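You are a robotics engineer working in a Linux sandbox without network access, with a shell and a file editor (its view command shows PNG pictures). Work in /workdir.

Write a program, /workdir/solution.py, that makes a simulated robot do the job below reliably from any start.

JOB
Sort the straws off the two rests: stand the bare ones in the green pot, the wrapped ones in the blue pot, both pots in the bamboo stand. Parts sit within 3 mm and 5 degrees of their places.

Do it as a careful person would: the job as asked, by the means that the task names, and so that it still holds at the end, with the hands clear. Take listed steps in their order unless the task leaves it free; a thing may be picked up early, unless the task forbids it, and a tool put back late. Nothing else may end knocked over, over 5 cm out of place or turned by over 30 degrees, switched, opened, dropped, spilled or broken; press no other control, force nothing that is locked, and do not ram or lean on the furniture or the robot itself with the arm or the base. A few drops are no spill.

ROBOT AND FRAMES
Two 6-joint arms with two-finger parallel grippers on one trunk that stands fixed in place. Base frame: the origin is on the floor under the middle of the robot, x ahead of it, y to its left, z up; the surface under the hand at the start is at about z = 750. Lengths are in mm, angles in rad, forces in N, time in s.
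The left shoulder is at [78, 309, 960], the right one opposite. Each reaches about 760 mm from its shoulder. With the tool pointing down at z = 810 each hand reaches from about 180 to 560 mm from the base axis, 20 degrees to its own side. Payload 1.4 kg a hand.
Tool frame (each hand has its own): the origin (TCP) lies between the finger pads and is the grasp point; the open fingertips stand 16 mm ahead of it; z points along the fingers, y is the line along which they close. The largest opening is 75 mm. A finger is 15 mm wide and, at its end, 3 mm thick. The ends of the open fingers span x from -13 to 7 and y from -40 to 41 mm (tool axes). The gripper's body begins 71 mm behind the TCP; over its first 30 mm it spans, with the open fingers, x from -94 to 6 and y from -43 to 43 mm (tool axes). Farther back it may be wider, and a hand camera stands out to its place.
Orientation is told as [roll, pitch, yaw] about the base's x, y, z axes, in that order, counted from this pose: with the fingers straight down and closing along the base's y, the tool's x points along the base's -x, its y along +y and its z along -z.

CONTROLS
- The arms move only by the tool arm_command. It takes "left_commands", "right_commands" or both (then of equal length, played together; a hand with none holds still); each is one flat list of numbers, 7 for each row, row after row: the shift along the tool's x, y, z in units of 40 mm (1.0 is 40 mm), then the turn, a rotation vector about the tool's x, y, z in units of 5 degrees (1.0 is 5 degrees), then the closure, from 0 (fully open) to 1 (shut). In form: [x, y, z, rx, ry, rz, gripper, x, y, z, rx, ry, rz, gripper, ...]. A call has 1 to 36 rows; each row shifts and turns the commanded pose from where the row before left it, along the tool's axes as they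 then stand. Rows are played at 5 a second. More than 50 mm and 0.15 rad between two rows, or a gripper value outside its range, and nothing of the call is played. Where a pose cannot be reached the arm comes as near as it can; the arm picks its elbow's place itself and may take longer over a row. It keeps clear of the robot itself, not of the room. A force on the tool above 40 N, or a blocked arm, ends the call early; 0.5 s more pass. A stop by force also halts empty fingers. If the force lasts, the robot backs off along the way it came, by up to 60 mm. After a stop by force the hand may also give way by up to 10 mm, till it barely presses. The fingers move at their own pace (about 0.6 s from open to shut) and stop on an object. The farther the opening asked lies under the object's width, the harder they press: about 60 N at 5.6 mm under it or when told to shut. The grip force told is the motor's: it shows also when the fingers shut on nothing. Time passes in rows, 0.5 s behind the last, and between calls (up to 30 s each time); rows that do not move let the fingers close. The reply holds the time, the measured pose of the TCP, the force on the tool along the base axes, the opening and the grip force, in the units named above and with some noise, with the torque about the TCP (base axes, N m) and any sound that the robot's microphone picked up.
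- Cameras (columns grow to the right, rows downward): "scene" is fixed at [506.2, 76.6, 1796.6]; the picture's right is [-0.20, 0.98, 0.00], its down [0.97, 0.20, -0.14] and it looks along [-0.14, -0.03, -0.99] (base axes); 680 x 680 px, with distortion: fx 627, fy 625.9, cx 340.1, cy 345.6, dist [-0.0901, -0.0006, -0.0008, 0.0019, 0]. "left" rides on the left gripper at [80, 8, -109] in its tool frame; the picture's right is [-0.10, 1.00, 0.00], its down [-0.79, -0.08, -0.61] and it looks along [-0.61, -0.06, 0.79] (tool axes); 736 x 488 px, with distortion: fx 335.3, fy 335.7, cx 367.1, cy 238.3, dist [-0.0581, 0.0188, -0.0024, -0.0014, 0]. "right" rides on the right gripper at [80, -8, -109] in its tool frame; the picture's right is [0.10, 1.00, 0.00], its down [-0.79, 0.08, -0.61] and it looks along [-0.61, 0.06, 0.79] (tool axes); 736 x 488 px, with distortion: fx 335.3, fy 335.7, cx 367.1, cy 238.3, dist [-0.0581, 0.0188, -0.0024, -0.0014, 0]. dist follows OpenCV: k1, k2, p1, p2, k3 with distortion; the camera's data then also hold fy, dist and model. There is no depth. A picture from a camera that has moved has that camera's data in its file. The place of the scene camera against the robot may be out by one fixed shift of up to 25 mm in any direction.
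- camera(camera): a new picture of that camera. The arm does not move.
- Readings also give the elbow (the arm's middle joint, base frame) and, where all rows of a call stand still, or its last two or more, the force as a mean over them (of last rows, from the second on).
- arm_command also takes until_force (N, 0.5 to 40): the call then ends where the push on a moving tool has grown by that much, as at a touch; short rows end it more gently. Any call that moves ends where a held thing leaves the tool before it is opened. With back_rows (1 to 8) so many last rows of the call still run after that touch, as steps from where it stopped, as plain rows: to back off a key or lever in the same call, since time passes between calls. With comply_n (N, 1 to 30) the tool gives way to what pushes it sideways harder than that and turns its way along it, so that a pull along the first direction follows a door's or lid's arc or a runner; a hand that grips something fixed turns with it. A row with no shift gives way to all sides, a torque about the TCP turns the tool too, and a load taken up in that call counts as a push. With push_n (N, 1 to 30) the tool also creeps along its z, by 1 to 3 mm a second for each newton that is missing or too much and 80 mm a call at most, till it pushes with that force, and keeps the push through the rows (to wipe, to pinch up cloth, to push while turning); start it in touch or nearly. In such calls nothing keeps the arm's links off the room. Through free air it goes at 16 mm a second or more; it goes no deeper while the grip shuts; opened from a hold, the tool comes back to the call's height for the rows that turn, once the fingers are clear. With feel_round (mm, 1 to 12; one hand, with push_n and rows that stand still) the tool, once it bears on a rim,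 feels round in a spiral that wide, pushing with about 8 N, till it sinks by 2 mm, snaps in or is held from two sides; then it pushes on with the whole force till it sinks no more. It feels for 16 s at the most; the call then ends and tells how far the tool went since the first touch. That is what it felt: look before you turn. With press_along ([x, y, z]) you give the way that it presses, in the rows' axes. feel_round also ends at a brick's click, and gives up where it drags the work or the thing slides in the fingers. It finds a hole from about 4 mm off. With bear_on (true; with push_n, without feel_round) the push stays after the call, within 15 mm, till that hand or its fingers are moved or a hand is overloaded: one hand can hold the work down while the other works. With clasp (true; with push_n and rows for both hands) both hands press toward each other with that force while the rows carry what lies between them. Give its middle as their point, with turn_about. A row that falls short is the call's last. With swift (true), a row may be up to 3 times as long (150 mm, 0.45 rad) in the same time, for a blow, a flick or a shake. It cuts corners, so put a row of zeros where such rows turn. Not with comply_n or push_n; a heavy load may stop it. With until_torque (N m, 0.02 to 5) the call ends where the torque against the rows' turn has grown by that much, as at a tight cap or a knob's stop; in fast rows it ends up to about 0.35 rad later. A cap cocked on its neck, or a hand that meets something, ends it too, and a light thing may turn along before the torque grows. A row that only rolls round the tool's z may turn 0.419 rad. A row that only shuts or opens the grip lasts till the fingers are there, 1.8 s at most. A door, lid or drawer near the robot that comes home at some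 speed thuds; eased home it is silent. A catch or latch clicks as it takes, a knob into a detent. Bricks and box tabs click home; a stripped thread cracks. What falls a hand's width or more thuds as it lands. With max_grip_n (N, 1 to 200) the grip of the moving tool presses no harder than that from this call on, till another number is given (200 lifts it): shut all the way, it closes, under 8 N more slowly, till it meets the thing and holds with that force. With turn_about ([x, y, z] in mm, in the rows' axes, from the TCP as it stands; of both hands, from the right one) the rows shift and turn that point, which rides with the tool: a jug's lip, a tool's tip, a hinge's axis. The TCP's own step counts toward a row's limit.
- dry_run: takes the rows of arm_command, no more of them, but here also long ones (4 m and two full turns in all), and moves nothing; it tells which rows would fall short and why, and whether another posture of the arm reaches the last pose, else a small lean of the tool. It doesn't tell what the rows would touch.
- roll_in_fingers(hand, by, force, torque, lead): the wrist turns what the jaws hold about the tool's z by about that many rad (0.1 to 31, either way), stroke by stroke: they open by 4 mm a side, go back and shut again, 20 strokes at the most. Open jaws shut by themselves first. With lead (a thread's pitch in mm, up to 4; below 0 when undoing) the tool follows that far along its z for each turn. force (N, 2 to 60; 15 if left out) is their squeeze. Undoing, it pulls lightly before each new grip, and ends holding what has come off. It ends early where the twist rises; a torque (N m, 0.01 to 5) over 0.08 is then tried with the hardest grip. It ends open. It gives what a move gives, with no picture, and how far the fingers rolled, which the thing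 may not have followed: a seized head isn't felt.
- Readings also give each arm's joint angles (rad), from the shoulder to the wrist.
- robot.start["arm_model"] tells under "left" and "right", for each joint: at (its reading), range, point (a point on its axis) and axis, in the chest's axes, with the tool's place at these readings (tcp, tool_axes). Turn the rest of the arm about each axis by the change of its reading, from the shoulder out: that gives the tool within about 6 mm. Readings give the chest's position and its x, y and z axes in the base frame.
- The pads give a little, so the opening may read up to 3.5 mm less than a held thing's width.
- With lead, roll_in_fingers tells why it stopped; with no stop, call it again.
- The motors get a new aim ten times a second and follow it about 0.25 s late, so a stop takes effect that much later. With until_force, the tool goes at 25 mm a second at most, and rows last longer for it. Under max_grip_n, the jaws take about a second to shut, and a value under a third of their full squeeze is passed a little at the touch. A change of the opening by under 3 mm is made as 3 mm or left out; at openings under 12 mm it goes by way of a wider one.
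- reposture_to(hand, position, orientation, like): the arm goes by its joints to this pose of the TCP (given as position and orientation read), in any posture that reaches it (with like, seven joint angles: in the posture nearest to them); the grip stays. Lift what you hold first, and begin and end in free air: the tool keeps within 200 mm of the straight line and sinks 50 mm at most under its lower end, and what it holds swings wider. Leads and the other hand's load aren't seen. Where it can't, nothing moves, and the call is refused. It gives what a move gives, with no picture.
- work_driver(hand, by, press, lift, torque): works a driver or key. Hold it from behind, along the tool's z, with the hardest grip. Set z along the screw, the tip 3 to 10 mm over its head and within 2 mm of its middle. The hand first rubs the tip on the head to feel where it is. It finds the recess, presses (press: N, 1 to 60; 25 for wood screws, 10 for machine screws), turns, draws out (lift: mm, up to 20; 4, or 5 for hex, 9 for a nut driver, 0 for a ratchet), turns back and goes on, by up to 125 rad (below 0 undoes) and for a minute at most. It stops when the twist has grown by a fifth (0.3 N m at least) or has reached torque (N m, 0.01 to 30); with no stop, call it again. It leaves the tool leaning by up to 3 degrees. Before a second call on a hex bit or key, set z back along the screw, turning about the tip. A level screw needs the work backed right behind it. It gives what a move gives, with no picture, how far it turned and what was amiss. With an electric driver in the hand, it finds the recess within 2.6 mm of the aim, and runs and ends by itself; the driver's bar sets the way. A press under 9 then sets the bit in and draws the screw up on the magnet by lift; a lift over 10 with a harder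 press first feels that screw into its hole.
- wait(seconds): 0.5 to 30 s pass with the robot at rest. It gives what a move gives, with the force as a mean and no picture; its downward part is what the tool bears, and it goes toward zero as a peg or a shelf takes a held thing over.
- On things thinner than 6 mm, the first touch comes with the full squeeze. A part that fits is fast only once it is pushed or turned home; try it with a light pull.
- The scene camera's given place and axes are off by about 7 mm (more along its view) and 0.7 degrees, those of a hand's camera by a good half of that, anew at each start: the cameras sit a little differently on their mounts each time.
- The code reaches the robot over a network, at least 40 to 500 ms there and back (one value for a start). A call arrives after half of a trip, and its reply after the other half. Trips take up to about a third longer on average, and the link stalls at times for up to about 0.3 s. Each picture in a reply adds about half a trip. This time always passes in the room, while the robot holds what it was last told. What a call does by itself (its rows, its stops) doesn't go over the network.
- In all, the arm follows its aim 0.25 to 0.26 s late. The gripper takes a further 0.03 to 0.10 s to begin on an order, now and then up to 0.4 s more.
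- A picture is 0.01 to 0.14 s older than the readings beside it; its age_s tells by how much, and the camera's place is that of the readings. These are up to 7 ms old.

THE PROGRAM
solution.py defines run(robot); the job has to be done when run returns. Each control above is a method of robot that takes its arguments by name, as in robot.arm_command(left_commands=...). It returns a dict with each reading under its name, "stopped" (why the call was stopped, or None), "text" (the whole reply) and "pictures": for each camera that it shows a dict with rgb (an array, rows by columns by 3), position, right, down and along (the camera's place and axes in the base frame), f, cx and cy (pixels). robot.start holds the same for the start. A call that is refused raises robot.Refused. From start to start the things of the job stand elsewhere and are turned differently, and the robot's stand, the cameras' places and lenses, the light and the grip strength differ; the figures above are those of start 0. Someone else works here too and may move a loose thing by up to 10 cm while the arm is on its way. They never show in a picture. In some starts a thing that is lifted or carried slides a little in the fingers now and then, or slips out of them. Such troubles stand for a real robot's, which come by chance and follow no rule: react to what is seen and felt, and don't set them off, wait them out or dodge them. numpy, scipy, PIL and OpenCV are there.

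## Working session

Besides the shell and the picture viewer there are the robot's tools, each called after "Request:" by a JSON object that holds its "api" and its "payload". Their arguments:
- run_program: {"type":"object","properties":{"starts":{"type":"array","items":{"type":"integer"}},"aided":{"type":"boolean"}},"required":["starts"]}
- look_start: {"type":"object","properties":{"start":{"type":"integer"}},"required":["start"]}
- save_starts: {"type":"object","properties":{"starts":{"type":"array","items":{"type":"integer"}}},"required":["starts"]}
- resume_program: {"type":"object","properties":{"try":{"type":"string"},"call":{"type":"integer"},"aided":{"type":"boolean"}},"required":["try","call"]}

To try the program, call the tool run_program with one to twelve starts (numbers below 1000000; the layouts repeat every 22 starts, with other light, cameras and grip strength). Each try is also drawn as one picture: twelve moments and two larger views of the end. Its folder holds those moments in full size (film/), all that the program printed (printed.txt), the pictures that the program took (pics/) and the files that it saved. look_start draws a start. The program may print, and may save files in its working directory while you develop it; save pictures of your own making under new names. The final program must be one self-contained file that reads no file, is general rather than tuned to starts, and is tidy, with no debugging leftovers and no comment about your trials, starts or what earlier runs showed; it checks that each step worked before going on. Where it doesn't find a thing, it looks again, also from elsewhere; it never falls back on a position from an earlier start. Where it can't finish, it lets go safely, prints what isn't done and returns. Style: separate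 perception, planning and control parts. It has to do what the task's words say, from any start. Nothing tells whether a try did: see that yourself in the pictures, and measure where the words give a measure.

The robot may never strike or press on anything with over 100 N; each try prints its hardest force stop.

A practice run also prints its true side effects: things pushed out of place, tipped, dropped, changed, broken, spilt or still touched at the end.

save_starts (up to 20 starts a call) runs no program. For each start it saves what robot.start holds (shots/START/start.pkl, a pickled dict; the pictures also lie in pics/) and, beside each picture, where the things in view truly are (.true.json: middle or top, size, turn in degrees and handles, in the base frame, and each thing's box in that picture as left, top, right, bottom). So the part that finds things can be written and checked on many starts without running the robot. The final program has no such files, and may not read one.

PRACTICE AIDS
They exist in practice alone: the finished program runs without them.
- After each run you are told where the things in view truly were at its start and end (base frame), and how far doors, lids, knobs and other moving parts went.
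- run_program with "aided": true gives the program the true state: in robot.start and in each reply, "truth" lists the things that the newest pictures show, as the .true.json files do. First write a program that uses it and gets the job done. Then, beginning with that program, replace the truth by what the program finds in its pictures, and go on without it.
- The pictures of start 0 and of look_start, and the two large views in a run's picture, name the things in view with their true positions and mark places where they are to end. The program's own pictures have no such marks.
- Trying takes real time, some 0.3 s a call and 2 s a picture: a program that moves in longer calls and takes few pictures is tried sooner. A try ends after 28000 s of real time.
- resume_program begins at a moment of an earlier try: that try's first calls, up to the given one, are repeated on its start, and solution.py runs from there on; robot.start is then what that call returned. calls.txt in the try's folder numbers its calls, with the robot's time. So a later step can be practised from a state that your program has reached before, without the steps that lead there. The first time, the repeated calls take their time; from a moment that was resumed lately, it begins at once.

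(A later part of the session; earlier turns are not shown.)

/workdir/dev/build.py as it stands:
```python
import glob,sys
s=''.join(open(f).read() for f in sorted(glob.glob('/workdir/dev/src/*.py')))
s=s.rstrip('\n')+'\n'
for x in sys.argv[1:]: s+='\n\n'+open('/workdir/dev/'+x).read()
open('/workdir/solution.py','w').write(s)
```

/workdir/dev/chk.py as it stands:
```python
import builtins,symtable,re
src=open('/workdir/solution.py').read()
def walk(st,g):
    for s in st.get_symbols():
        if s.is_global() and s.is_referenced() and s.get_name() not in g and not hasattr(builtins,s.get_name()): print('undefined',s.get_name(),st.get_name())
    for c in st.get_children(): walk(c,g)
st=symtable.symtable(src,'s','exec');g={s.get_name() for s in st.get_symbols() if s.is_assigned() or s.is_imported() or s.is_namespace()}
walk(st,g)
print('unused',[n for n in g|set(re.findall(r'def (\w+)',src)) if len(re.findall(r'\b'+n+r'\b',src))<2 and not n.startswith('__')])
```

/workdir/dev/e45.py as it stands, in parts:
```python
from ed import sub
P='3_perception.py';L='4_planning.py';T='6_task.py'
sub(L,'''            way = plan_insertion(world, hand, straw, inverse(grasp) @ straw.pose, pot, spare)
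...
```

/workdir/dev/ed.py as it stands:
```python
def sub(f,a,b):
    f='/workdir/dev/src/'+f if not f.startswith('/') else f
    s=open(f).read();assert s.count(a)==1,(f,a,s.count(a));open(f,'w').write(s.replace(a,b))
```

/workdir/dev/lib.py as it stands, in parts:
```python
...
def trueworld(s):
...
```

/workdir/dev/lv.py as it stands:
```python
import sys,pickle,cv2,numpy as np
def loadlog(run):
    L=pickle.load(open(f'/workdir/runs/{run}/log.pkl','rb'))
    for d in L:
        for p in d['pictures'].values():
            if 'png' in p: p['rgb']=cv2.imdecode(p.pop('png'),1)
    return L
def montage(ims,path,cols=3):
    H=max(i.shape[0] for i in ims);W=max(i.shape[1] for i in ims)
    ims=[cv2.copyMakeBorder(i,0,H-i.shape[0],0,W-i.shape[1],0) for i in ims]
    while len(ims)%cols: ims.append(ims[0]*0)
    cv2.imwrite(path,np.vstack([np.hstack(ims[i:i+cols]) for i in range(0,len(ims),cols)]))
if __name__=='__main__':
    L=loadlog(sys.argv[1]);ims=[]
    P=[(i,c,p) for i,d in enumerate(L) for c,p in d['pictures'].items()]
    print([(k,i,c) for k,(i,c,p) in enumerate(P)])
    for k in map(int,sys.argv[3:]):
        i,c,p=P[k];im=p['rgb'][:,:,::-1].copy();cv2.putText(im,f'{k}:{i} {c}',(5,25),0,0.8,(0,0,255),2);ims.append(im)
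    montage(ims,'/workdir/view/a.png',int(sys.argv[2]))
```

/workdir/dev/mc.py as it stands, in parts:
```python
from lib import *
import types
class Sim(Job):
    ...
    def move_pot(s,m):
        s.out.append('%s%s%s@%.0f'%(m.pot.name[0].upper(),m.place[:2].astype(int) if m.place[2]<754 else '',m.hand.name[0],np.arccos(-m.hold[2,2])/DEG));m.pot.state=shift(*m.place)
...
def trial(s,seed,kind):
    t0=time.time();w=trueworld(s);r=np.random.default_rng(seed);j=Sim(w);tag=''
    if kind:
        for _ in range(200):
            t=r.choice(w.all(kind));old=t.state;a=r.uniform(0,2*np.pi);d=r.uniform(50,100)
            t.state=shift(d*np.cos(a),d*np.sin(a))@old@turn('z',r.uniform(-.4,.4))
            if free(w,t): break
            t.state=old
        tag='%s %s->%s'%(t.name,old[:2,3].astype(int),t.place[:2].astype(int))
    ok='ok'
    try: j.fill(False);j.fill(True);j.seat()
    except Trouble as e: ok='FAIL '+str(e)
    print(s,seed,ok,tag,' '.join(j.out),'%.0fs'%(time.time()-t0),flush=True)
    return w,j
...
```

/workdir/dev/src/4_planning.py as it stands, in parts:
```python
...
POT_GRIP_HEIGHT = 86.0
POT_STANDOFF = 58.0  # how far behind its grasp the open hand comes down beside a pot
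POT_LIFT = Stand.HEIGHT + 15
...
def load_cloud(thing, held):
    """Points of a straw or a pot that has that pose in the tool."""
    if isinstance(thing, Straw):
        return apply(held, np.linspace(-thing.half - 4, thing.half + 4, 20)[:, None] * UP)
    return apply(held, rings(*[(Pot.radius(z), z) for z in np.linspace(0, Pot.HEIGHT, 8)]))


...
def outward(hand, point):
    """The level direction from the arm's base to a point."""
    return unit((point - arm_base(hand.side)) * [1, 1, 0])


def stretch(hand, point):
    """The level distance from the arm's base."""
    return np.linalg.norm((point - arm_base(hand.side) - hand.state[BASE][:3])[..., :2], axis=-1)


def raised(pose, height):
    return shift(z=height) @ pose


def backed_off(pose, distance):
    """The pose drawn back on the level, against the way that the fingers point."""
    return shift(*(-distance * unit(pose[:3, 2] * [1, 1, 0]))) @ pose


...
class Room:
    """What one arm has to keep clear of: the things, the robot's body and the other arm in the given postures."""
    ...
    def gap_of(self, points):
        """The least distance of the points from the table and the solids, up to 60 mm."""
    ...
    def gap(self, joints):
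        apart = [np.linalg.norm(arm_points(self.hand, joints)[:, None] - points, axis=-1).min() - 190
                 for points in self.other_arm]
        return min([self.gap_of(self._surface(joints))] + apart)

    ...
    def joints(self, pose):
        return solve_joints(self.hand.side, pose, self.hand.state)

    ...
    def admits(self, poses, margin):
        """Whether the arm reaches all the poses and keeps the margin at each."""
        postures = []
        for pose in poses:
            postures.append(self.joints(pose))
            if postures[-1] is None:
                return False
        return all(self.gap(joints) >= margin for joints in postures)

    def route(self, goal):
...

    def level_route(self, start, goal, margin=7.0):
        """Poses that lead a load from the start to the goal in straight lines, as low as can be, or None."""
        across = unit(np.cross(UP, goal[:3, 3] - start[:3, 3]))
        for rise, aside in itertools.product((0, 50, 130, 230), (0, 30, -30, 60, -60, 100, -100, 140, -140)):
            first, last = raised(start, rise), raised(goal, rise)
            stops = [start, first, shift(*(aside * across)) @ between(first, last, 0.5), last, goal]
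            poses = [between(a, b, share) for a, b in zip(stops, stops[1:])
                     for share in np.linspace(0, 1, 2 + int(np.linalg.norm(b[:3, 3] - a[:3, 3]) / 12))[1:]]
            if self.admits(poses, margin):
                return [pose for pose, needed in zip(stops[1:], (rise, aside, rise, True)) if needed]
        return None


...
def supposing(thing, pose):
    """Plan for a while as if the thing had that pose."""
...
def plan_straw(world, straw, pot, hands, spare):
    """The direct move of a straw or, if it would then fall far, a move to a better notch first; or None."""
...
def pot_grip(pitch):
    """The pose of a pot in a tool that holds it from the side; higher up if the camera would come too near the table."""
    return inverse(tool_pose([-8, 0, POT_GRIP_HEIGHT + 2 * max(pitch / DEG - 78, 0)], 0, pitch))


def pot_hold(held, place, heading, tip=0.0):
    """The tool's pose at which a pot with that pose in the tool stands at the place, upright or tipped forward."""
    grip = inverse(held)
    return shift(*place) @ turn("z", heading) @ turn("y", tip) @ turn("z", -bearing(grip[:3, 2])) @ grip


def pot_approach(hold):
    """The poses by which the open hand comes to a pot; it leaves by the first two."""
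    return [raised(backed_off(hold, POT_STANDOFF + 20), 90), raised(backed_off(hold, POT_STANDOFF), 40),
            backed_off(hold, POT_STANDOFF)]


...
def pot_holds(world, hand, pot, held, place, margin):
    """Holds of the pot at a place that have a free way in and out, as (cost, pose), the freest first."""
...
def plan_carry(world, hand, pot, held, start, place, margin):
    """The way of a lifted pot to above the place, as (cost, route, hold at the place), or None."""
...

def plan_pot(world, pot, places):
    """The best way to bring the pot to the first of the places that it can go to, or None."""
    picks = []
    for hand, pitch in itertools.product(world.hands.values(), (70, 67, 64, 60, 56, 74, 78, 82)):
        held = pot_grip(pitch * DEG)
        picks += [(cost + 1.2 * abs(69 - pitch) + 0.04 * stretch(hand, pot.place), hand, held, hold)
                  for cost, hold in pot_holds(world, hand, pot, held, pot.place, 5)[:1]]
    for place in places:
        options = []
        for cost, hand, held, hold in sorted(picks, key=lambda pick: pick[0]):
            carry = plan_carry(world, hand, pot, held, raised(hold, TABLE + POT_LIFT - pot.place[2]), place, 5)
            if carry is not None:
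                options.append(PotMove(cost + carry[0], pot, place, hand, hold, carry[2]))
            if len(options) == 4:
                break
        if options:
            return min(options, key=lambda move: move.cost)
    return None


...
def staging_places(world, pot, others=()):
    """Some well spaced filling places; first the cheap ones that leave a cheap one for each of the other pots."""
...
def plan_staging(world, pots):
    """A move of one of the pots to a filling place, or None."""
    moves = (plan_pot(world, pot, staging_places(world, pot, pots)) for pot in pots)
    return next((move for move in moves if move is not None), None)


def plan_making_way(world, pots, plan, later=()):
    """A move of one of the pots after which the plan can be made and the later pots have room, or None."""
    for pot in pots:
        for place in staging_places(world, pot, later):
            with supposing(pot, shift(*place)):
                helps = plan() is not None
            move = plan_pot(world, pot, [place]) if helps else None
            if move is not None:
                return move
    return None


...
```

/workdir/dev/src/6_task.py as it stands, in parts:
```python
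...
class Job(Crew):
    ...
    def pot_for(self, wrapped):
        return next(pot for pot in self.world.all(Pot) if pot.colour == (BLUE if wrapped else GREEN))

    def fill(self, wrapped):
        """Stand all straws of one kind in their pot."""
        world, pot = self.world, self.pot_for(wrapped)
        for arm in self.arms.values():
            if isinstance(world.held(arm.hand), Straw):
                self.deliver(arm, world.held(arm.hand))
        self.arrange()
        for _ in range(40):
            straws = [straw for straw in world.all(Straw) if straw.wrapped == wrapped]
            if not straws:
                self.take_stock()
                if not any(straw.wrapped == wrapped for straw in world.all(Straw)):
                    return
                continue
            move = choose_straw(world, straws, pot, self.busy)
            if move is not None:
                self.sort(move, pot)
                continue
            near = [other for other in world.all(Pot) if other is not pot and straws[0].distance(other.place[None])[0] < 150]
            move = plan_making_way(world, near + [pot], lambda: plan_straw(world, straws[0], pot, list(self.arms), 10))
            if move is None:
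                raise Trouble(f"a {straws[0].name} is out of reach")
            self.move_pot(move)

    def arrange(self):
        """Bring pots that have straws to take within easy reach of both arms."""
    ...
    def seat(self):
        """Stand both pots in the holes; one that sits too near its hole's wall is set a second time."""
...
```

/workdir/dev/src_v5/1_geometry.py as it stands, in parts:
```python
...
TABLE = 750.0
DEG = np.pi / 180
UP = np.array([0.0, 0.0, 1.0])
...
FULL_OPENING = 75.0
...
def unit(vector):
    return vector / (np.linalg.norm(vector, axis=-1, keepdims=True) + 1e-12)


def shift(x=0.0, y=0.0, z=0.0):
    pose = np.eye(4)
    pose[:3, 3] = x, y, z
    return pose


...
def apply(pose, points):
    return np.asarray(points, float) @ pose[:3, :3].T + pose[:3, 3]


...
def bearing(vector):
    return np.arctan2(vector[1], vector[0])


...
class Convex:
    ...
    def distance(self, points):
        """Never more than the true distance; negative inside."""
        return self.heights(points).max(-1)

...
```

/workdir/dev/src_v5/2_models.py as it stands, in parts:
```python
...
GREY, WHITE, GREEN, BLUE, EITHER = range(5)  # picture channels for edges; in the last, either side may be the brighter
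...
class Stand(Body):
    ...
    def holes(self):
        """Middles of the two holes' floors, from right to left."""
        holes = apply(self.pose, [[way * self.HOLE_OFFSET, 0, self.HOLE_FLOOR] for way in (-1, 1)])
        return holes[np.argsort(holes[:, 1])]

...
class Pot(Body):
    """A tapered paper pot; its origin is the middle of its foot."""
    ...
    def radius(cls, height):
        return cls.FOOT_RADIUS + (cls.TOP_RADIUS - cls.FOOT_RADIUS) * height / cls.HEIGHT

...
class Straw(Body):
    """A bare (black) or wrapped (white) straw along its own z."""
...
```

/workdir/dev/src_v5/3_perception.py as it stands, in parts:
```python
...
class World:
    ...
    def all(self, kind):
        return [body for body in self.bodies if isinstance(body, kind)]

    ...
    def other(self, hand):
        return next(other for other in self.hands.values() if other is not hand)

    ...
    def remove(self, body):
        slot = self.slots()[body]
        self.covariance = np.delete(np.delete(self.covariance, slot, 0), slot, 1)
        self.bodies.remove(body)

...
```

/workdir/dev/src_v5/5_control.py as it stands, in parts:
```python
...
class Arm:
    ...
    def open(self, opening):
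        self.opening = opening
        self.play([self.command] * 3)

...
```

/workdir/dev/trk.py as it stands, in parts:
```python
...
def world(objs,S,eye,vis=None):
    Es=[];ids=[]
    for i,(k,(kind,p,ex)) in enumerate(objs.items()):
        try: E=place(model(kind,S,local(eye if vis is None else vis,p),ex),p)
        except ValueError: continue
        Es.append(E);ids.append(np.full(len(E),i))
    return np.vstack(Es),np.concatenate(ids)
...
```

```bash
cd /workdir/dev; export OMP_NUM_THREADS=1 OPENBLAS_NUM_THREADS=1
cat > t38.py <<'E'
from lib import *
def case(s,g,b):
    w=trueworld(s)
    for t in w.all(Straw): w.remove(t)
    for p in w.all(Pot):
        p.state=shift(*(g if p.colour==GREEN else b),TABLE);p.straws=[Straw(p.colour==BLUE,None)]*5
    return w
for s,g,b in ((4,(589,-145),(525,-68)),(17,(606,-198),(586,-98))):
    w=case(s,g,b)
    for pot in w.all(Pot):
        for hand in w.hands.values():
            room=Room(w,hand,FULL_OPENING,ignore=[pot])
            for pitch in (70,60,78):
                held=pot_grip(pitch*DEG);row=[]
                for swing in range(-64,65,16):
                    hold=pot_hold(held,pot.place,bearing(outward(hand,pot.place))+swing*DEG)
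                    poses=[hold,raised(hold,POT_LIFT),backed_off(hold,POT_STANDOFF/2)]+pot_approach(hold)
                    J=[room.joints(p) for p in poses]
                    row.append('  x'+str([j is None for j in J].index(True)) if any(j is None for j in J) else '%3d:%d'%(min(room.gap(j) for j in J),np.argmin([room.gap(j) for j in J])))
                print(s,pot.name,hand.name,pitch,*row)
E
python t38.py
```

```text
4 green left 70   x0   x0 -37:4 -37:2 -37:2 -37:4 -37:4   x0   x0
4 green left 60   x0   x0   x1 -36:5 -36:0 -37:4   x1   x0   x0
4 green left 78   x0 -37:1 -37:3 -37:0 -37:0 -37:3 -37:1 -33:0   x0
4 green right 70 -37:2 -37:5 -37:4 -37:2 -28:0 -18:1  -8:1   4:1  18:1
4 green right 60 -36:4 -37:4 -37:4 -37:5 -28:1 -23:0 -15:0  -4:1   7:1
4 green right 78 -37:0 -37:3 -37:3 -37:1 -27:1 -17:1  -3:1  -2:5  10:5
4 blue left 70   x3   8:2   8:2   0:0   0:0   0:0   0:0   0:2   x3
4 blue left 60   x1  23:1  29:0  26:0  26:2  26:5  17:1   3:0   x1
4 blue left 78   x3   0:5  -3:2  -9:0 -12:0 -12:2 -12:0 -12:0   x3
4 blue right 70   0:2   0:0   0:0   0:0   0:5 -13:0 -21:0 -27:1 -34:2
4 blue right 60  26:5  26:2  16:1   2:0 -11:0 -18:0 -20:0 -27:2 -34:2
4 blue right 78 -12:0 -12:0 -15:5 -12:0 -12:0 -12:0 -20:0 -26:0 -33:2
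17 green left 70   x0   x0   x0   x1 -37:4   x1   x0   x0   x0
17 green left 60   x0   x0   x0   x0   x0   x0   x0   x0   x0
17 green left 78   x0   x0   x0 -37:3 -37:1 -36:1   x0   x0   x0
17 green right 70 -37:4 -37:4 -33:2 -23:1 -14:1  -2:1   8:0   8:0   8:5
17 green right 60 -37:4 -37:4 -32:2 -24:1 -18:0 -10:1   0:1  14:1  27:1
17 green right 78 -37:3 -37:1 -32:0 -21:1 -12:0 -10:0   1:2  -1:2  -1:5
17 blue left 70   x0   8:5  24:0   6:0   0:0   0:2   0:2 -11:0   x0
17 blue left 60   x0   x0  30:0  26:0  21:1   6:0  -7:0   x0   x0
17 blue left 78   x0  -3:2   4:5  -3:0 -11:0 -12:2 -12:0 -12:0   x0
17 blue right 70   0:0   0:0   0:2  -5:0 -16:0 -23:1 -27:2 -34:2 -33:2
17 blue right 60  25:1  11:0  -3:0 -13:0 -18:0 -23:1 -27:1 -34:5 -32:2
17 blue right 78  -9:0 -12:0 -12:0 -12:2 -12:0 -23:0 -26:2 -33:5 -32:2
```

```bash
cd /workdir/dev; export OMP_NUM_THREADS=1 OPENBLAS_NUM_THREADS=1
cat > t38.py <<'E'
from lib import *
def case(s,g,b):
    w=trueworld(s)
    for t in w.all(Straw): w.remove(t)
    for p in w.all(Pot):
        p.state=shift(*(g if p.colour==GREEN else b),TABLE);p.straws=[Straw(p.colour==BLUE,None)]*5
    return w
for s,g,b in ((4,(589,-145),(525,-68)),(17,(606,-198),(586,-98))):
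    w=case(s,g,b);holes=w.all(Stand)[0].holes()
    for pot in w.all(Pot):
        place=holes[int(pot.colour==BLUE)]
        for hand in w.hands.values():
            for pitch in (70,67,64,60,56,74):
                held=pot_grip(pitch*DEG)
                a=pot_holds(w,hand,pot,held,pot.place,5)
                if not a: continue
                b_=pot_holds(w,hand,pot,held,place,5)
                start=raised(a[0][1],POT_LIFT)
                room = Room(w, hand, 2 * Pot.radius(POT_GRIP_HEIGHT), load_cloud(pot, held), ignore=[pot])
                print(s,pot.name,hand.name,pitch,len(a),len(b_),plan_carry(w,hand,pot,held,start,place,5) is not None,'gap at start %.1f'%room.gap(room.joints(start)),room.gap_of(apply(start,load_cloud(pot,held))))
E
python t38.py
```

```text
4 green right 70 2 3 False gap at start 0.1 0.0919267112422375
4 green right 67 2 4 False gap at start 0.1 0.0919267112422375
4 green right 64 2 6 False gap at start 0.1 0.0919267112422375
4 green right 60 1 6 False gap at start 0.1 0.0919267112422375
4 green right 74 2 3 False gap at start 0.1 0.0919267112422375
4 blue left 70 5 9 False gap at start 0.5 0.45746600078163624
4 blue left 67 14 10 False gap at start 0.2 0.21512454938883252
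4 blue left 64 14 10 False gap at start 0.9 0.9084434757400572
4 blue left 60 13 10 False gap at start 0.9 0.9084434757400857
4 blue left 56 12 11 False gap at start 0.9 0.9084434757400572
4 blue left 74 1 5 False gap at start 0.5 0.4574660007816078
4 blue right 67 7 6 False gap at start 0.2 0.21709849623272248
4 blue right 64 7 7 False gap at start 0.4 0.38456024427532043
4 blue right 60 6 8 False gap at start 0.4 0.38456024427532043
4 blue right 56 5 10 False gap at start 0.3 0.2991433702845825
17 green right 70 5 10 False gap at start 2.7 2.7308451903687256
17 green right 67 5 11 False gap at start 2.5 2.4726304272218087
17 green right 64 5 11 False gap at start 2.3 2.3220596797836563
17 green right 60 4 12 False gap at start 2.9 2.892368900397031
17 green right 56 3 13 False gap at start 2.9 2.892368900397031
17 blue left 70 5 10 True gap at start 2.7 2.698372116465464
17 blue left 67 10 17 True gap at start 2.3 2.344668833093465
17 blue left 64 8 17 True gap at start 2.3 2.2814945298012788
17 blue left 60 8 17 True gap at start 2.3 2.2814945298012788
17 blue left 56 6 17 True gap at start 2.3 2.2814945298012788
17 blue left 74 2 7 True gap at start 2.7 2.698372116465464
17 blue right 67 5 15 False gap at start 2.5 2.5302071125016994
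17 blue right 64 4 16 True gap at start 2.5 2.4573631892993717
17 blue right 60 3 16 True gap at start 2.2 2.2314549773784904
17 blue right 56 3 16 False gap at start 2.7 2.660271180583038
```

```bash
cd /workdir/dev; export OMP_NUM_THREADS=1 OPENBLAS_NUM_THREADS=1
cat > e46.py <<'E'
from ed import *
f='4_planning.py'
sub(f,'''        """Whether the arm reaches all the poses and keeps the margin at each."""''','''        """Whether the arm reaches all the poses and keeps the margin, or its own margin, at each."""''')
sub(f,'''        return all(self.gap(joints) >= margin for joints in postures)
''','''        return all(self.gap(joints) >= least for joints, least in zip(postures, np.broadcast_to(margin, len(poses))))
''')
sub(f,'''    def level_route(self, start, goal, margin=7.0):
        """Poses that lead a load from the start to the goal in straight lines, as low as can be, or None."""
        across = unit(np.cross(UP, goal[:3, 3] - start[:3, 3]))
''','''    def level_route(self, start, goal, margin):
        """Poses that lead a load from the start to the goal in straight lines, as low as can be; or None.

        Near a tight start the margin tapers off.
        """
        across, tight = unit(np.cross(UP, goal[:3, 3] - start[:3, 3])), self.gap_of(apply(start, self.points)) - 2
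''')
sub(f,'''            if self.admits(poses, margin):
                return [pose for pose, needed''','''            gone = np.linalg.norm(np.array(poses)[:, :3, 3] - start[:3, 3], axis=1)
            if self.admits(poses, np.minimum(margin, tight + 0.1 * gone)):
                return [pose for pose, needed''')
sub(f,'''def plan_pot(world, pot, places):
    """The best way to bring the pot to the first of the places that it can go to, or None."""
    picks = []
''','''def pot_picks(world, pot):
    """Ways to take the pot where it stands, as (cost, hand, the pot's pose in the tool, hold), the cheapest first."""
    picks = []
''')
sub(f,'''pot.place, 5)[:1]]
    for place in places:
        options = []
        for cost, hand, held, hold in sorted(picks, key=lambda pick: pick[0]):
''','''pot.place, 5)[:1]]
    return sorted(picks, key=lambda pick: pick[0])


def pot_moves(world, pot, places):
    """The best way to bring the pot to each of the places that it can go to."""
    picks = pot_picks(world, pot)
    for place in places:
        options = []
        for cost, hand, held, hold in picks:
''')
sub(f,'''        if options:
            return min(options, key=lambda move: move.cost)
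    return None
''','''        if options:
            yield min(options, key=lambda move: move.cost)
''')
sub(f,'''    moves = (plan_pot(world, pot, staging_places(world, pot, pots)) for pot in pots)
    return next((move for move in moves if move is not None), None)
''','''    return next((move for pot in pots for move in pot_moves(world, pot, staging_places(world, pot, pots))), None)
''')
sub(f,'''        for place in staging_places(world, pot, later):
            with supposing(pot, shift(*place)):
                helps = plan() is not None
            move = plan_pot(world, pot, [place]) if helps else None
            if move is not None:
                return move
''','''        for move in pot_moves(world, pot, staging_places(world, pot, later)):
            with supposing(pot, shift(*move.place)):
                if plan() is not None:
                    return move
''')
sub(f,'''        move = plan_pot(world, pot, [place])
        if move is not None:
            with supposing(pot, shift(*place)):
                later = [plan_pot(world, other, [places[other]]) for other in places if other is not pot]
''','''        for move in pot_moves(world, pot, [place]):
            with supposing(pot, shift(*place)):
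                later = [next(pot_moves(world, other, [places[other]]), None) for other in places if other is not pot]
''')
E
python e46.py; grep -n "plan_pot\|level_route" src/*.py
python - <<'E'
s=open('mc.py').read()
s=s.replace("    ok='ok'\n    try:","    ok='ok';signal.alarm(150)\n    try:").replace("    print(s,seed,ok","    except KeyboardInterrupt: ok='SLOW'\n    signal.alarm(0)\n    print(s,seed,ok").replace("import types","import types,signal\ndef _h(*a): raise KeyboardInterrupt\nsignal.signal(signal.SIGALRM,_h)")
open('mc.py','w').write(s)
E
(python mc.py p 4 22; python mc.py p 44 66) > /tmp/m0.txt 2>&1 &
(python mc.py p 39 44; python mc.py p 66 100) > /tmp/m1.txt 2>&1 &
sleep 570; cat /tmp/m0.txt /tmp/m1.txt | sed -E 's/ [lr]-?[0-9]+\/[3-6][0-9]//g' | cut -c1-200
```

```text
src/4_planning.py:203:    def level_route(self, start, goal, margin):
src/4_planning.py:450:        route = room.level_route(start, raised(hold, TABLE + POT_LIFT - place[2]), margin)
4 4 ok blue [579 -26]->[525 -68] Bl@67 Gr@70 11s
5 5 FAIL a wrapped straw is out of reach blue [712  56]->[738 -14] 36s
6 6 ok green [ 631 -262]->[ 593 -204] B[651 -72]r@64 R R R Gr@70 Bl@67 22s
7 7 ok blue [553  81]->[623  27] Gr@70 Bl@67 11s
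8 8 ok blue [625 118]->[690 112] B[601  84]l@64 Gr@70 Bl@70 14s
9 9 ok green [623 -72]->[604   6] B[637 144]l@70 Gr@70 Bl@67 60s
10 10 ok blue [726  36]->[750 124] B[711   0]l@64 R R R R R R R Gr@64 Bl@67 36s
11 11 ok green [721 -92]->[640 -91] R R R R R R G[615 -72]r@64 R Gr@67 Bl@67 40s
12 12 ok blue [491 -22]->[547 -41] Bl@70 Gr@67 10s
13 13 ok blue [692   9]->[778  54] B[603 -60]l@78 G[663  48]r@67 R R R Br@70 Gr@70 30s
14 14 ok green [ 643 -100]->[588 -34] Gr@67 Bl@64 10s
15 15 ok blue [670  71]->[697   9] Gr@67 Bl@67 8s
16 16 ok blue [588  72]->[538  95] B[685  72]l@64 R Gr@67 Bl@67 17s
17 17 ok blue [642 -85]->[683 -18] R R R Gr@67 Bl@67 18s
18 18 ok blue [575 -99]->[ 561 -161] G[661 -36]r@67 Br@67 Gr@70 15s
19 19 ok blue [489 -12]->[545 -40] Gr@70 Bl@67 10s
20 20 ok blue [ 616 -109]->[561 -95] G[ 553 -216]r@64 R Gr@67 Bl@70 16s
21 21 ok green [648 -99]->[ 580 -151] R Gr@67 Bl@67 14s
0 44 ok blue [633  70]->[629 140] R Bl@67 Gr@67 15s
1 45 ok blue [633  74]->[546  58] R R R Gr@67 Bl@67 22s
2 46 ok blue [627  36]->[683  65] Gr@67 Bl@67 11s
3 47 ok green [ 563 -171]->[ 564 -244] R R Gr@67 Bl@67 20s
4 48 ok green [ 589 -145]->[ 526 -187] Gr@67 Bl@67 12s
5 49 ok green [648 -75]->[ 590 -113] R R Gr@67 Bl@67 18s
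6 50 ok blue [734 -99]->[ 772 -165] B[723   0]r@70 G[ 639 -144]r@64 R R R Gr@64 Bl@67 23s
7 51 ok blue [553  81]->[613  77] R Gr@70 Bl@67 15s
8 52 ok blue [625 118]->[557  83] Bl@67 Gr@70 13s
9 53 ok blue [683  71]->[670   5] Gr@70 Bl@70 11s
17 39 ok blue [642 -85]->[586 -98] R R R R R Bl@70 Gr@67 26s
18 40 ok blue [575 -99]->[ 541 -190] G[637 -60]r@67 B[ 565 -168]r@64 Br@67 Gr@70 21s
19 41 ok green [ 516 -146]->[ 611 -160] Gr@70 Bl@70 12s
20 42 ok green [ 623 -221]->[ 536 -186] R Gr@67 Bl@67 13s
21 43 ok blue [680  35]->[729  48] B[697  48]l@70 Gr@70 Bl@67 12s
0 66 ok blue [633  70]->[614  19] Gr@67 Bl@70 15s
1 67 ok blue [633  74]->[685 128] B[673  96]l@64 Gr@67 Bl@67 13s
2 68 ok green [569 -91]->[ 617 -159] Gr@67 Bl@67 11s
3 69 ok blue [695 -21]->[605  -7] Gr@67 Bl@67 12s
4 70 ok green [ 589 -145]->[ 584 -217] Gr@70 Bl@67 11s
5 71 ok blue [712  56]->[625  40] R R Gr@67 Bl@67 18s
6 72 ok blue [734 -99]->[ 719 -162] B[723   0]r@64 G[ 639 -144]r@64 R R R Gr@64 Bl@67 22s
7 73 ok blue [553  81]->[591 160] R R R R Gr@70 Bl@67 31s
8 74 ok green [665 -51]->[581 -61] Bl@67 Gr@67 12s
9 75 ok blue [683  71]->[730 139] B[685  72]l@70 Gr@70 Bl@70 13s
10 76 FAIL a wrapped straw is out of reach blue [726  36]->[783  66] R R R R 54s
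11 77 ok green [721 -92]->[ 661 -111] R R R R R R G[627 -72]r@64 R Gr@67 Bl@67 39s
12 78 ok green [ 587 -139]->[ 513 -179] Gr@67 Bl@70 11s
13 79 ok green [ 704 -136]->[790 -94] G[ 615 -156]r@78 R R R R R R Gr@67 Bl@67 32s
14 80 ok blue [621  52]->[672  57] Bl@67 Gr@67 11s
15 81 ok green [647 -70]->[576 -44] Gl@64 Bl@67 11s
16 82 ok green [609 -40]->[663 -56] Gr@67 Bl@64 11s
17 83 ok blue [642 -85]->[720 -62] B[661 -84]r@64 R R Gr@67 Bl@67 15s
18 84 ok blue [575 -99]->[587 -13] G[ 625 -156]r@64 Gr@70 Bl@70 13s
19 85 ok green [ 516 -146]->[ 581 -207] R Gr@67 Bl@70 19s
20 86 ok blue [ 616 -109]->[652 -36] G[ 589 -192]r@64 Gr@70 Bl@67 13s
21 87 ok blue [680  35]->[692 -22] Gr@70 Bl@67 9s
0 88 ok green [578 -66]->[ 548 -113] G[589 -72]r@64 Bl@67 Gr@67 16s
1 89 ok blue [633  74]->[540  50] R R R Gr@67 Bl@67 25s
2 90 ok green [569 -91]->[ 550 -144] Gr@70 Bl@67 13s
3 91 ok blue [695 -21]->[771 -69] G[ 589 -180]r@64 B[721   0]r@78 Gr@70 Bl@67 23s
```

```bash
cd /workdir/dev; export OMP_NUM_THREADS=1 OPENBLAS_NUM_THREADS=1
cat > t39.py <<'E'
from mc import *
for s,b in ((5,(738,-14)),(10,(783,66))):
    w=trueworld(s);j=Sim(w);blue=j.pot_for(True);green=j.pot_for(False);blue.state=shift(*b,TABLE)
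    print([(t.name,t.place[:2].astype(int)) for t in w.all((Pot,Stand,Rest))],[stretch(h,blue.place).round() for h in w.hands.values()],[stretch(h,green.place).round() for h in w.hands.values()])
    print('blue picks',[(round(c),h.name) for c,h,_,_ in pot_picks(w,blue)]);print('green picks',[(round(c),h.name) for c,h,_,_ in pot_picks(w,green)])
    print('blue places',[p[:2] for p in staging_places(w,blue,[blue])]);print('green places',[p[:2] for p in staging_places(w,green,[blue])],[p[:2] for p in staging_places(w,green)])
E
python t39.py; cat /tmp/m0.txt /tmp/m1.txt | grep -v " ok " | cut -c1-200; wc -l /tmp/m?.txt
```

```text
[('green', array([648, -75])), ('blue', array([738, -14])), ('restL', array([540, 249])), ('restR', array([ 497, -342])), ('stand', array([495, -30]))] [np.float64(747.0), np.float64(736.0)] [np.float64(697.0), np.float64(630.0)]
blue picks [(37, 'left'), (40, 'left')]
green picks [(15, 'right'), (16, 'right'), (18, 'left'), (20, 'right'), (20, 'right'), (23, 'left'), (23, 'left'), (24, 'right'), (25, 'right'), (27, 'left'), (41, 'left')]
blue places [array([639.,  48.]), array([699.,  36.])]
green places [array([ 639., -132.]), array([615., -96.]), array([ 603., -144.]), array([615.,  36.]), array([603., -60.]), array([603.,   0.])] [array([ 627., -108.]), array([615., -72.]), array([615.,  36.]), array([615., -24.]), array([ 639., -144.]), array([ 603., -156.])]
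[('green', array([630, -97])), ('blue', array([783,  66])), ('restL', array([535, 195])), ('stand', array([495, -80])), ('restR', array([ 562, -325]))] [np.float64(760.0), np.float64(810.0)] [np.float64(695.0), np.float64(605.0)]
blue picks []
green picks [(15, 'right'), (17, 'right'), (18, 'left'), (19, 'right'), (22, 'left'), (23, 'left'), (24, 'right'), (27, 'left'), (27, 'left')]
blue places [array([711.,   0.])]
green places [array([ 615., -120.]), array([ 663., -108.]), array([615., -72.]), array([663., -24.]), array([603., -36.]), array([627.,   0.]), array([699., -48.])] [array([639., -60.]), array([663., -96.]), array([675., -48.]), array([627., -24.]), array([ 615., -120.]), array([663., -12.]), array([603., -84.])]
5 5 FAIL a wrapped straw is out of reach blue [712  56]->[738 -14] r15/44 r15/44 r15/44 l25/56 l25/56 l25/56 l25/56 l25/56 l25/56 36s
10 76 FAIL a wrapped straw is out of reach blue [726  36]->[783  66] l20/56 l25/56 l25/56 R l15/56 R r15/68 R r15/68 R r15/68 l20/56 l25/62 54s
  29 /tmp/m0.txt
  33 /tmp/m1.txt
  62 total
```

```bash
cd /workdir/dev; export OMP_NUM_THREADS=1 OPENBLAS_NUM_THREADS=1; pkill -f mc.py; sleep 1; pkill -f mc.py
cat > e47.py <<'E'
from ed import *
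sub('6_task.py','''            near = [other for other in world.all(Pot) if other is not pot and straws[0].distance(other.place[None])[0] < 150]
            move = plan_making_way(world, near + [pot], lambda: plan_straw(world, straws[0], pot, list(self.arms), 10))
''','''            pots = sorted(world.all(Pot), key=lambda other: 150 if other is pot else straws[0].distance(other.place[None])[0])
            move = plan_making_way(world, pots, lambda: plan_straw(world, straws[0], pot, list(self.arms), 10))
''')
E
python e47.py
cat > t40.py <<'E'
from mc import *
w=trueworld(18);j=Sim(w);j.arrange();print(j.out)
for s,c,b,pre in ((5,True,(738,-14),0),(18,False,(787,-129),0),(18,False,(787,-129),1)):
    w=trueworld(s);j=Sim(w);t0=time.time()
    if pre: j.move_pot(plan_staging(w,[j.pot_for(True)]))
    j.pot_for(c).state=shift(*b,TABLE);ok='ok'
    print([(t.name,t.place[:2].astype(int)) for t in w.all((Pot,Stand,Rest))])
    try: j.fill(False);j.fill(True);j.seat()
    except Trouble as e: ok=e
    print(ok,*j.out,time.time()-t0)
E
python t40.py > /tmp/m2.txt 2>&1 &
timeout 400 python mc.py r 0 22 > /tmp/m1.txt 2>&1 ; cat /tmp/m2.txt; cat /tmp/m1.txt | sed -E 's/ [lr]-?[0-9]+\/[3-6][0-9]//g' | cut -c1-200
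```

```text
['B[601 -36]r@64', 'G[ 565 -168]r@64']
[('green', array([648, -75])), ('blue', array([738, -14])), ('restL', array([540, 249])), ('restR', array([ 497, -342])), ('stand', array([495, -30]))]
ok r15/44 r15/44 r15/44 l25/56 l25/56 l25/56 l25/56 l25/56 l25/56 G[627  72]r@64 r15/50 r15/50 r15/50 Gl@67 Bl@78 75.98075366020203
[('green', array([ 787, -129])), ('blue', array([575, -99])), ('restR', array([ 470, -368])), ('stand', array([445, -80])), ('restL', array([490, 190]))]
ok B[ 553 -120]r@64 G[697 -48]r@78 r5/38 r10/44 r10/44 l10/44 l15/50 l15/50 l20/56 l10/50 l15/62 r10/44 r10/44 r10/44 Br@64 Gr@70 26.583362102508545
[('green', array([ 787, -129])), ('blue', array([589, -48])), ('restR', array([ 470, -368])), ('stand', array([445, -80])), ('restL', array([490, 190]))]
ok B[589 -48]r@64 B[577 -24]r@64 G[697 -48]r@74 r5/38 r10/38 r10/38 l10/44 l15/44 l15/44 l20/50 l10/50 l15/62 r10/44 r10/44 r10/44 Bl@67 Gr@70 26.550755500793457
0 0 ok restL [421 258]->[414 309] Gr@67 Bl@70 12s
1 1 ok restR [ 490 -351]->[ 463 -285] R R Gr@67 Bl@67 20s
2 2 ok restR [ 476 -341]->[ 518 -283] R R Gr@67 Bl@67 18s
3 3 ok restL [473 195]->[480 284] Gr@67 Bl@70 11s
4 4 ok restL [423 195]->[458 267] Gr@70 Bl@67 11s
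5 5 ok restR [ 497 -342]->[ 523 -412] R R R R R Gr@67 Bl@67 29s
6 6 ok restL [477 151]->[439 208] B[675  12]r@64 G[ 639 -144]r@64 R R R Gr@64 Bl@67 27s
7 7 ok restR [ 470 -275]->[ 491 -345] R R Gr@70 Bl@67 21s
8 8 ok restR [ 482 -270]->[ 547 -275] R R R R R R Bl@67 Gr@67 32s
9 9 ok restL [464 296]->[445 374] Gr@70 Bl@70 12s
10 10 ok restR [ 562 -325]->[ 505 -329] R Gr@64 Bl@67 12s
11 11 ok restL [516 254]->[435 254] G[675 -72]r@64 R R R R R R Gr@67 Bl@67 34s
12 12 ok restL [410 190]->[466 170] Gr@67 Bl@67 12s
13 13 FAIL a bare straw is out of reach restR [ 543 -337]->[ 598 -408] G[ 639 -144]r@70 32s
14 14 ok restR [ 467 -296]->[ 412 -230] Gr@67 Bl@64 12s
15 15 ok restL [483 249]->[431 224] Gr@67 Bl@67 11s
16 16 ok restR [ 456 -224]->[ 419 -259] Gr@67 Bl@64 11s
17 17 ok restL [523 109]->[564 175] R R R R Gr@67 Bl@67 22s
18 18 ok restR [ 470 -368]->[ 546 -382] B[601 -36]r@64 G[ 565 -168]r@64 R R R R R R Gr@70 Bl@67 52s
```

```bash
cd /workdir/dev; export OMP_NUM_THREADS=1 OPENBLAS_NUM_THREADS=1
timeout 420 python mc.py s 0 22 > /tmp/m0.txt 2>&1 &
timeout 420 python mc.py p 100 122 > /tmp/m1.txt 2>&1 ; wait; cat /tmp/m0.txt /tmp/m1.txt | sed -E 's/ [lr]-?[0-9]+\/[3-6][0-9]//g' | cut -c1-200; tail -30 /workdir/runs/014_start106/dev.txt | head -5; grep -n "found\|POT\|TROUBLE" /workdir/runs/014_start106/dev.txt | head -20
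```

```text
0 0 ok stand [445  20]->[477 -20] Gr@67 Bl@67 12s
1 1 ok stand [445 -30]->[507 -50] R Gr@67 Bl@67 15s
2 2 ok stand [395 -30]->[375 -81] Gr@67 Bl@67 12s
3 3 ok stand [445 -80]->[ 397 -107] Gr@70 Bl@70 10s
4 4 ok stand [395 -80]->[ 465 -106] Gr@67 Bl@67 12s
5 5 ok stand [495 -30]->[ 525 -115] R R Gr@64 Bl@70 15s
6 6 ok stand [ 495 -130]->[ 429 -145] B[669 -84]r@64 G[ 561 -192]r@64 R R R Gr@70 Bl@70 24s
7 7 ok stand [395 -30]->[445 -20] R R Gr@64 Bl@67 20s
8 8 ok stand [445  20]->[381  46] Gr@70 Bl@67 12s
9 9 ok stand [445 -30]->[489 -76] Gr@64 Bl@70 11s
10 10 ok stand [495 -80]->[429 -87] R R R R R R R Gr@67 Bl@67 35s
11 11 ok stand [495 -30]->[551 -19] G[683 -60]r@64 R R R R R R R Gr@67 Bl@67 33s
12 12 ok stand [345 -80]->[ 376 -119] Gr@70 Bl@67 11s
13 13 ok stand [495 -30]->[556 -99] B[712  24]l@70 G[664 -96]r@64 R R R Gr@64 Bl@70 25s
14 14 ok stand [445  20]->[478 -39] Gr@67 Bl@67 11s
15 15 ok stand [445 -30]->[520  -8] Bl@67 Gr@67 10s
16 16 ok stand [445  20]->[391  21] R Bl@70 Gr@70 12s
17 17 ok stand [ 445 -130]->[ 477 -177] R R R Gr@64 Bl@67 18s
18 18 ok stand [445 -80]->[ 368 -105] G[ 476 -168]r@64 R Gr@67 Bl@67 17s
19 19 ok stand [345 -80]->[405 -55] Gr@67 Bl@67 11s
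20 20 ok stand [ 445 -130]->[ 367 -104] G[ 499 -216]r@67 Gr@67 Bl@70 13s
21 21 ok stand [445 -30]->[418 -83] Gr@67 Bl@67 11s
12 100 ok blue [491 -22]->[438 -58] Bl@70 Gr@67 11s
13 101 ok green [ 704 -136]->[647 -67] R R R R R R Gr@67 Bl@67 32s
14 102 ok green [ 643 -100]->[ 564 -146] G[589 -96]r@67 Gr@67 Bl@64 16s
15 103 ok blue [670  71]->[679 129] B[589  48]l@64 Gr@67 Bl@67 13s
16 104 ok green [609 -40]->[ 632 -114] R R R Gr@67 Bl@64 23s
17 105 ok green [ 606 -198]->[ 660 -200] G[ 553 -168]r@64 R R R R R R Gr@64 Bl@67 33s
18 106 ok blue [575 -99]->[629 -84] G[ 553 -180]r@64 Gr@67 Bl@67 12s
19 107 ok green [ 516 -146]->[ 441 -135] Gr@70 Bl@70 10s
20 108 ok green [ 623 -221]->[ 585 -262] G[ 553 -216]r@64 Gr@67 Bl@67 12s
21 109 ok blue [680  35]->[727 -38] Gr@70 Bl@74 6s
0 110 ok blue [633  70]->[547  63] Bl@64 Gr@67 12s
1 111 ok green [686 -57]->[722   8] R Bl@67 Gr@70 12s
2 112 ok green [569 -91]->[ 619 -165] Gr@67 Bl@67 11s
3 113 ok green [ 563 -171]->[ 596 -124] Gr@67 Bl@67 9s
4 114 ok blue [579 -26]->[515 -77] R Bl@67 Gr@70 15s
5 115 ok blue [712  56]->[767  56] G[ 639 -120]r@64 B[711  12]l@74 Gr@67 Bl@67 14s
6 116 ok green [ 631 -262]->[ 701 -330] B[723   0]r@70 G[ 639 -144]r@64 R R R Gr@64 Bl@67 21s
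7 117 ok blue [553  81]->[488  75] B[671  60]l@64 Gr@70 Bl@67 15s
8 118 ok green [665 -51]->[724 -75] G[649 -48]r@67 Bl@67 Gr@67 12s
9 119 ok green [623 -72]->[ 612 -162] Gr@67 Bl@70 10s
10 120 ok green [630 -97]->[688 -75] R R R R R R Gr@67 Bl@67 26s
11 121 ok green [721 -92]->[693  -4] R R R R R R Bl@67 Gr@70 25s
  File "solution.py", line 2293, in run
    faults = job.work()
  File "solution.py", line 2283, in work
    self.persist(self.seat)
    ~~~~~~~~~~~~^^^^^^^^^^^
1:  found stand [445. -92. 750.]
2:  found rest [ 470.9 -379.6  750. ]
3:  found rest [485.9 181.8 750. ]
4:  found pot [ 578.1 -113.4  750. ]
5:  found pot [ 696.6 -175.4  750. ]
6:POT 33 green pot right [671.1 -12.  750. ]
8:TROUBLE 37 the green pot is not where it was
11:  found green pot [ 785.7 -131.5  750. ]
15:POT 40 blue pot right [ 587.3 -132.   750. ]
26:POT 72 blue pot right [ 599.3 -108.   750. ]
37:POT 102 blue pot right [ 587.3 -144.   750. ]
68:TROUBLE 189 a bare straw is out of reach
74:POT 192 blue pot right [ 598.6 -120.   750. ]
85:POT 228 blue pot right [586.6 -96.  750. ]
96:POT 264 blue pot right [ 586.5 -132.   750. ]
107:TROUBLE 294 a bare straw is out of reach
113:POT 297 blue pot right [ 598.5 -108.   750. ]
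124:POT 328 blue pot right [ 586.5 -132.   750. ]
135:POT 358 blue pot right [ 598.5 -108.   750. ]
146:TROUBLE 388 a bare straw is out of reach
```

```bash
cd /workdir/dev; cp -r src src_v6; python build.py harness.py; python chk.py; cat sum.sh s.sh
```

```text
undefined inject run
unused ['sys']
#!/bin/bash
# brief of runs matching a prefix
for d in /workdir/runs/$1*; do echo "== $(basename $d): $(tail -1 $d/printed.txt | cut -c1-150) | $(tail -1 $d/dev.txt)"; echo -n "   "; grep '^SORT\|^POT' $d/dev.txt | awk '/^SORT/{printf "%s%s%s%s ",substr($3,1,1),substr($4,1,1),$7,($8=="relay"?"R":"")} /^POT/{printf "P%s%s ",substr($3,1,1),substr($5,1,1)}'; echo; grep 'TROUBLE\|#\|stray\|placed\|Error' $d/dev.txt | cut -c1-130 | head -${2:-14} | tr '\n' ';' | sed 's/  */ /g'; echo; done
#!/bin/bash
# s.sh run from to : log lines between two call numbers
awk -v a=$2 -v b=$3 '{for(i=1;i<=3;i++) if($i ~ /^[0-9]+$/){n=$i;break}} n>=a && n<=b' /workdir/runs/$1/dev.txt | sed 's/array//g' | cut -c1-${4:-190}
```

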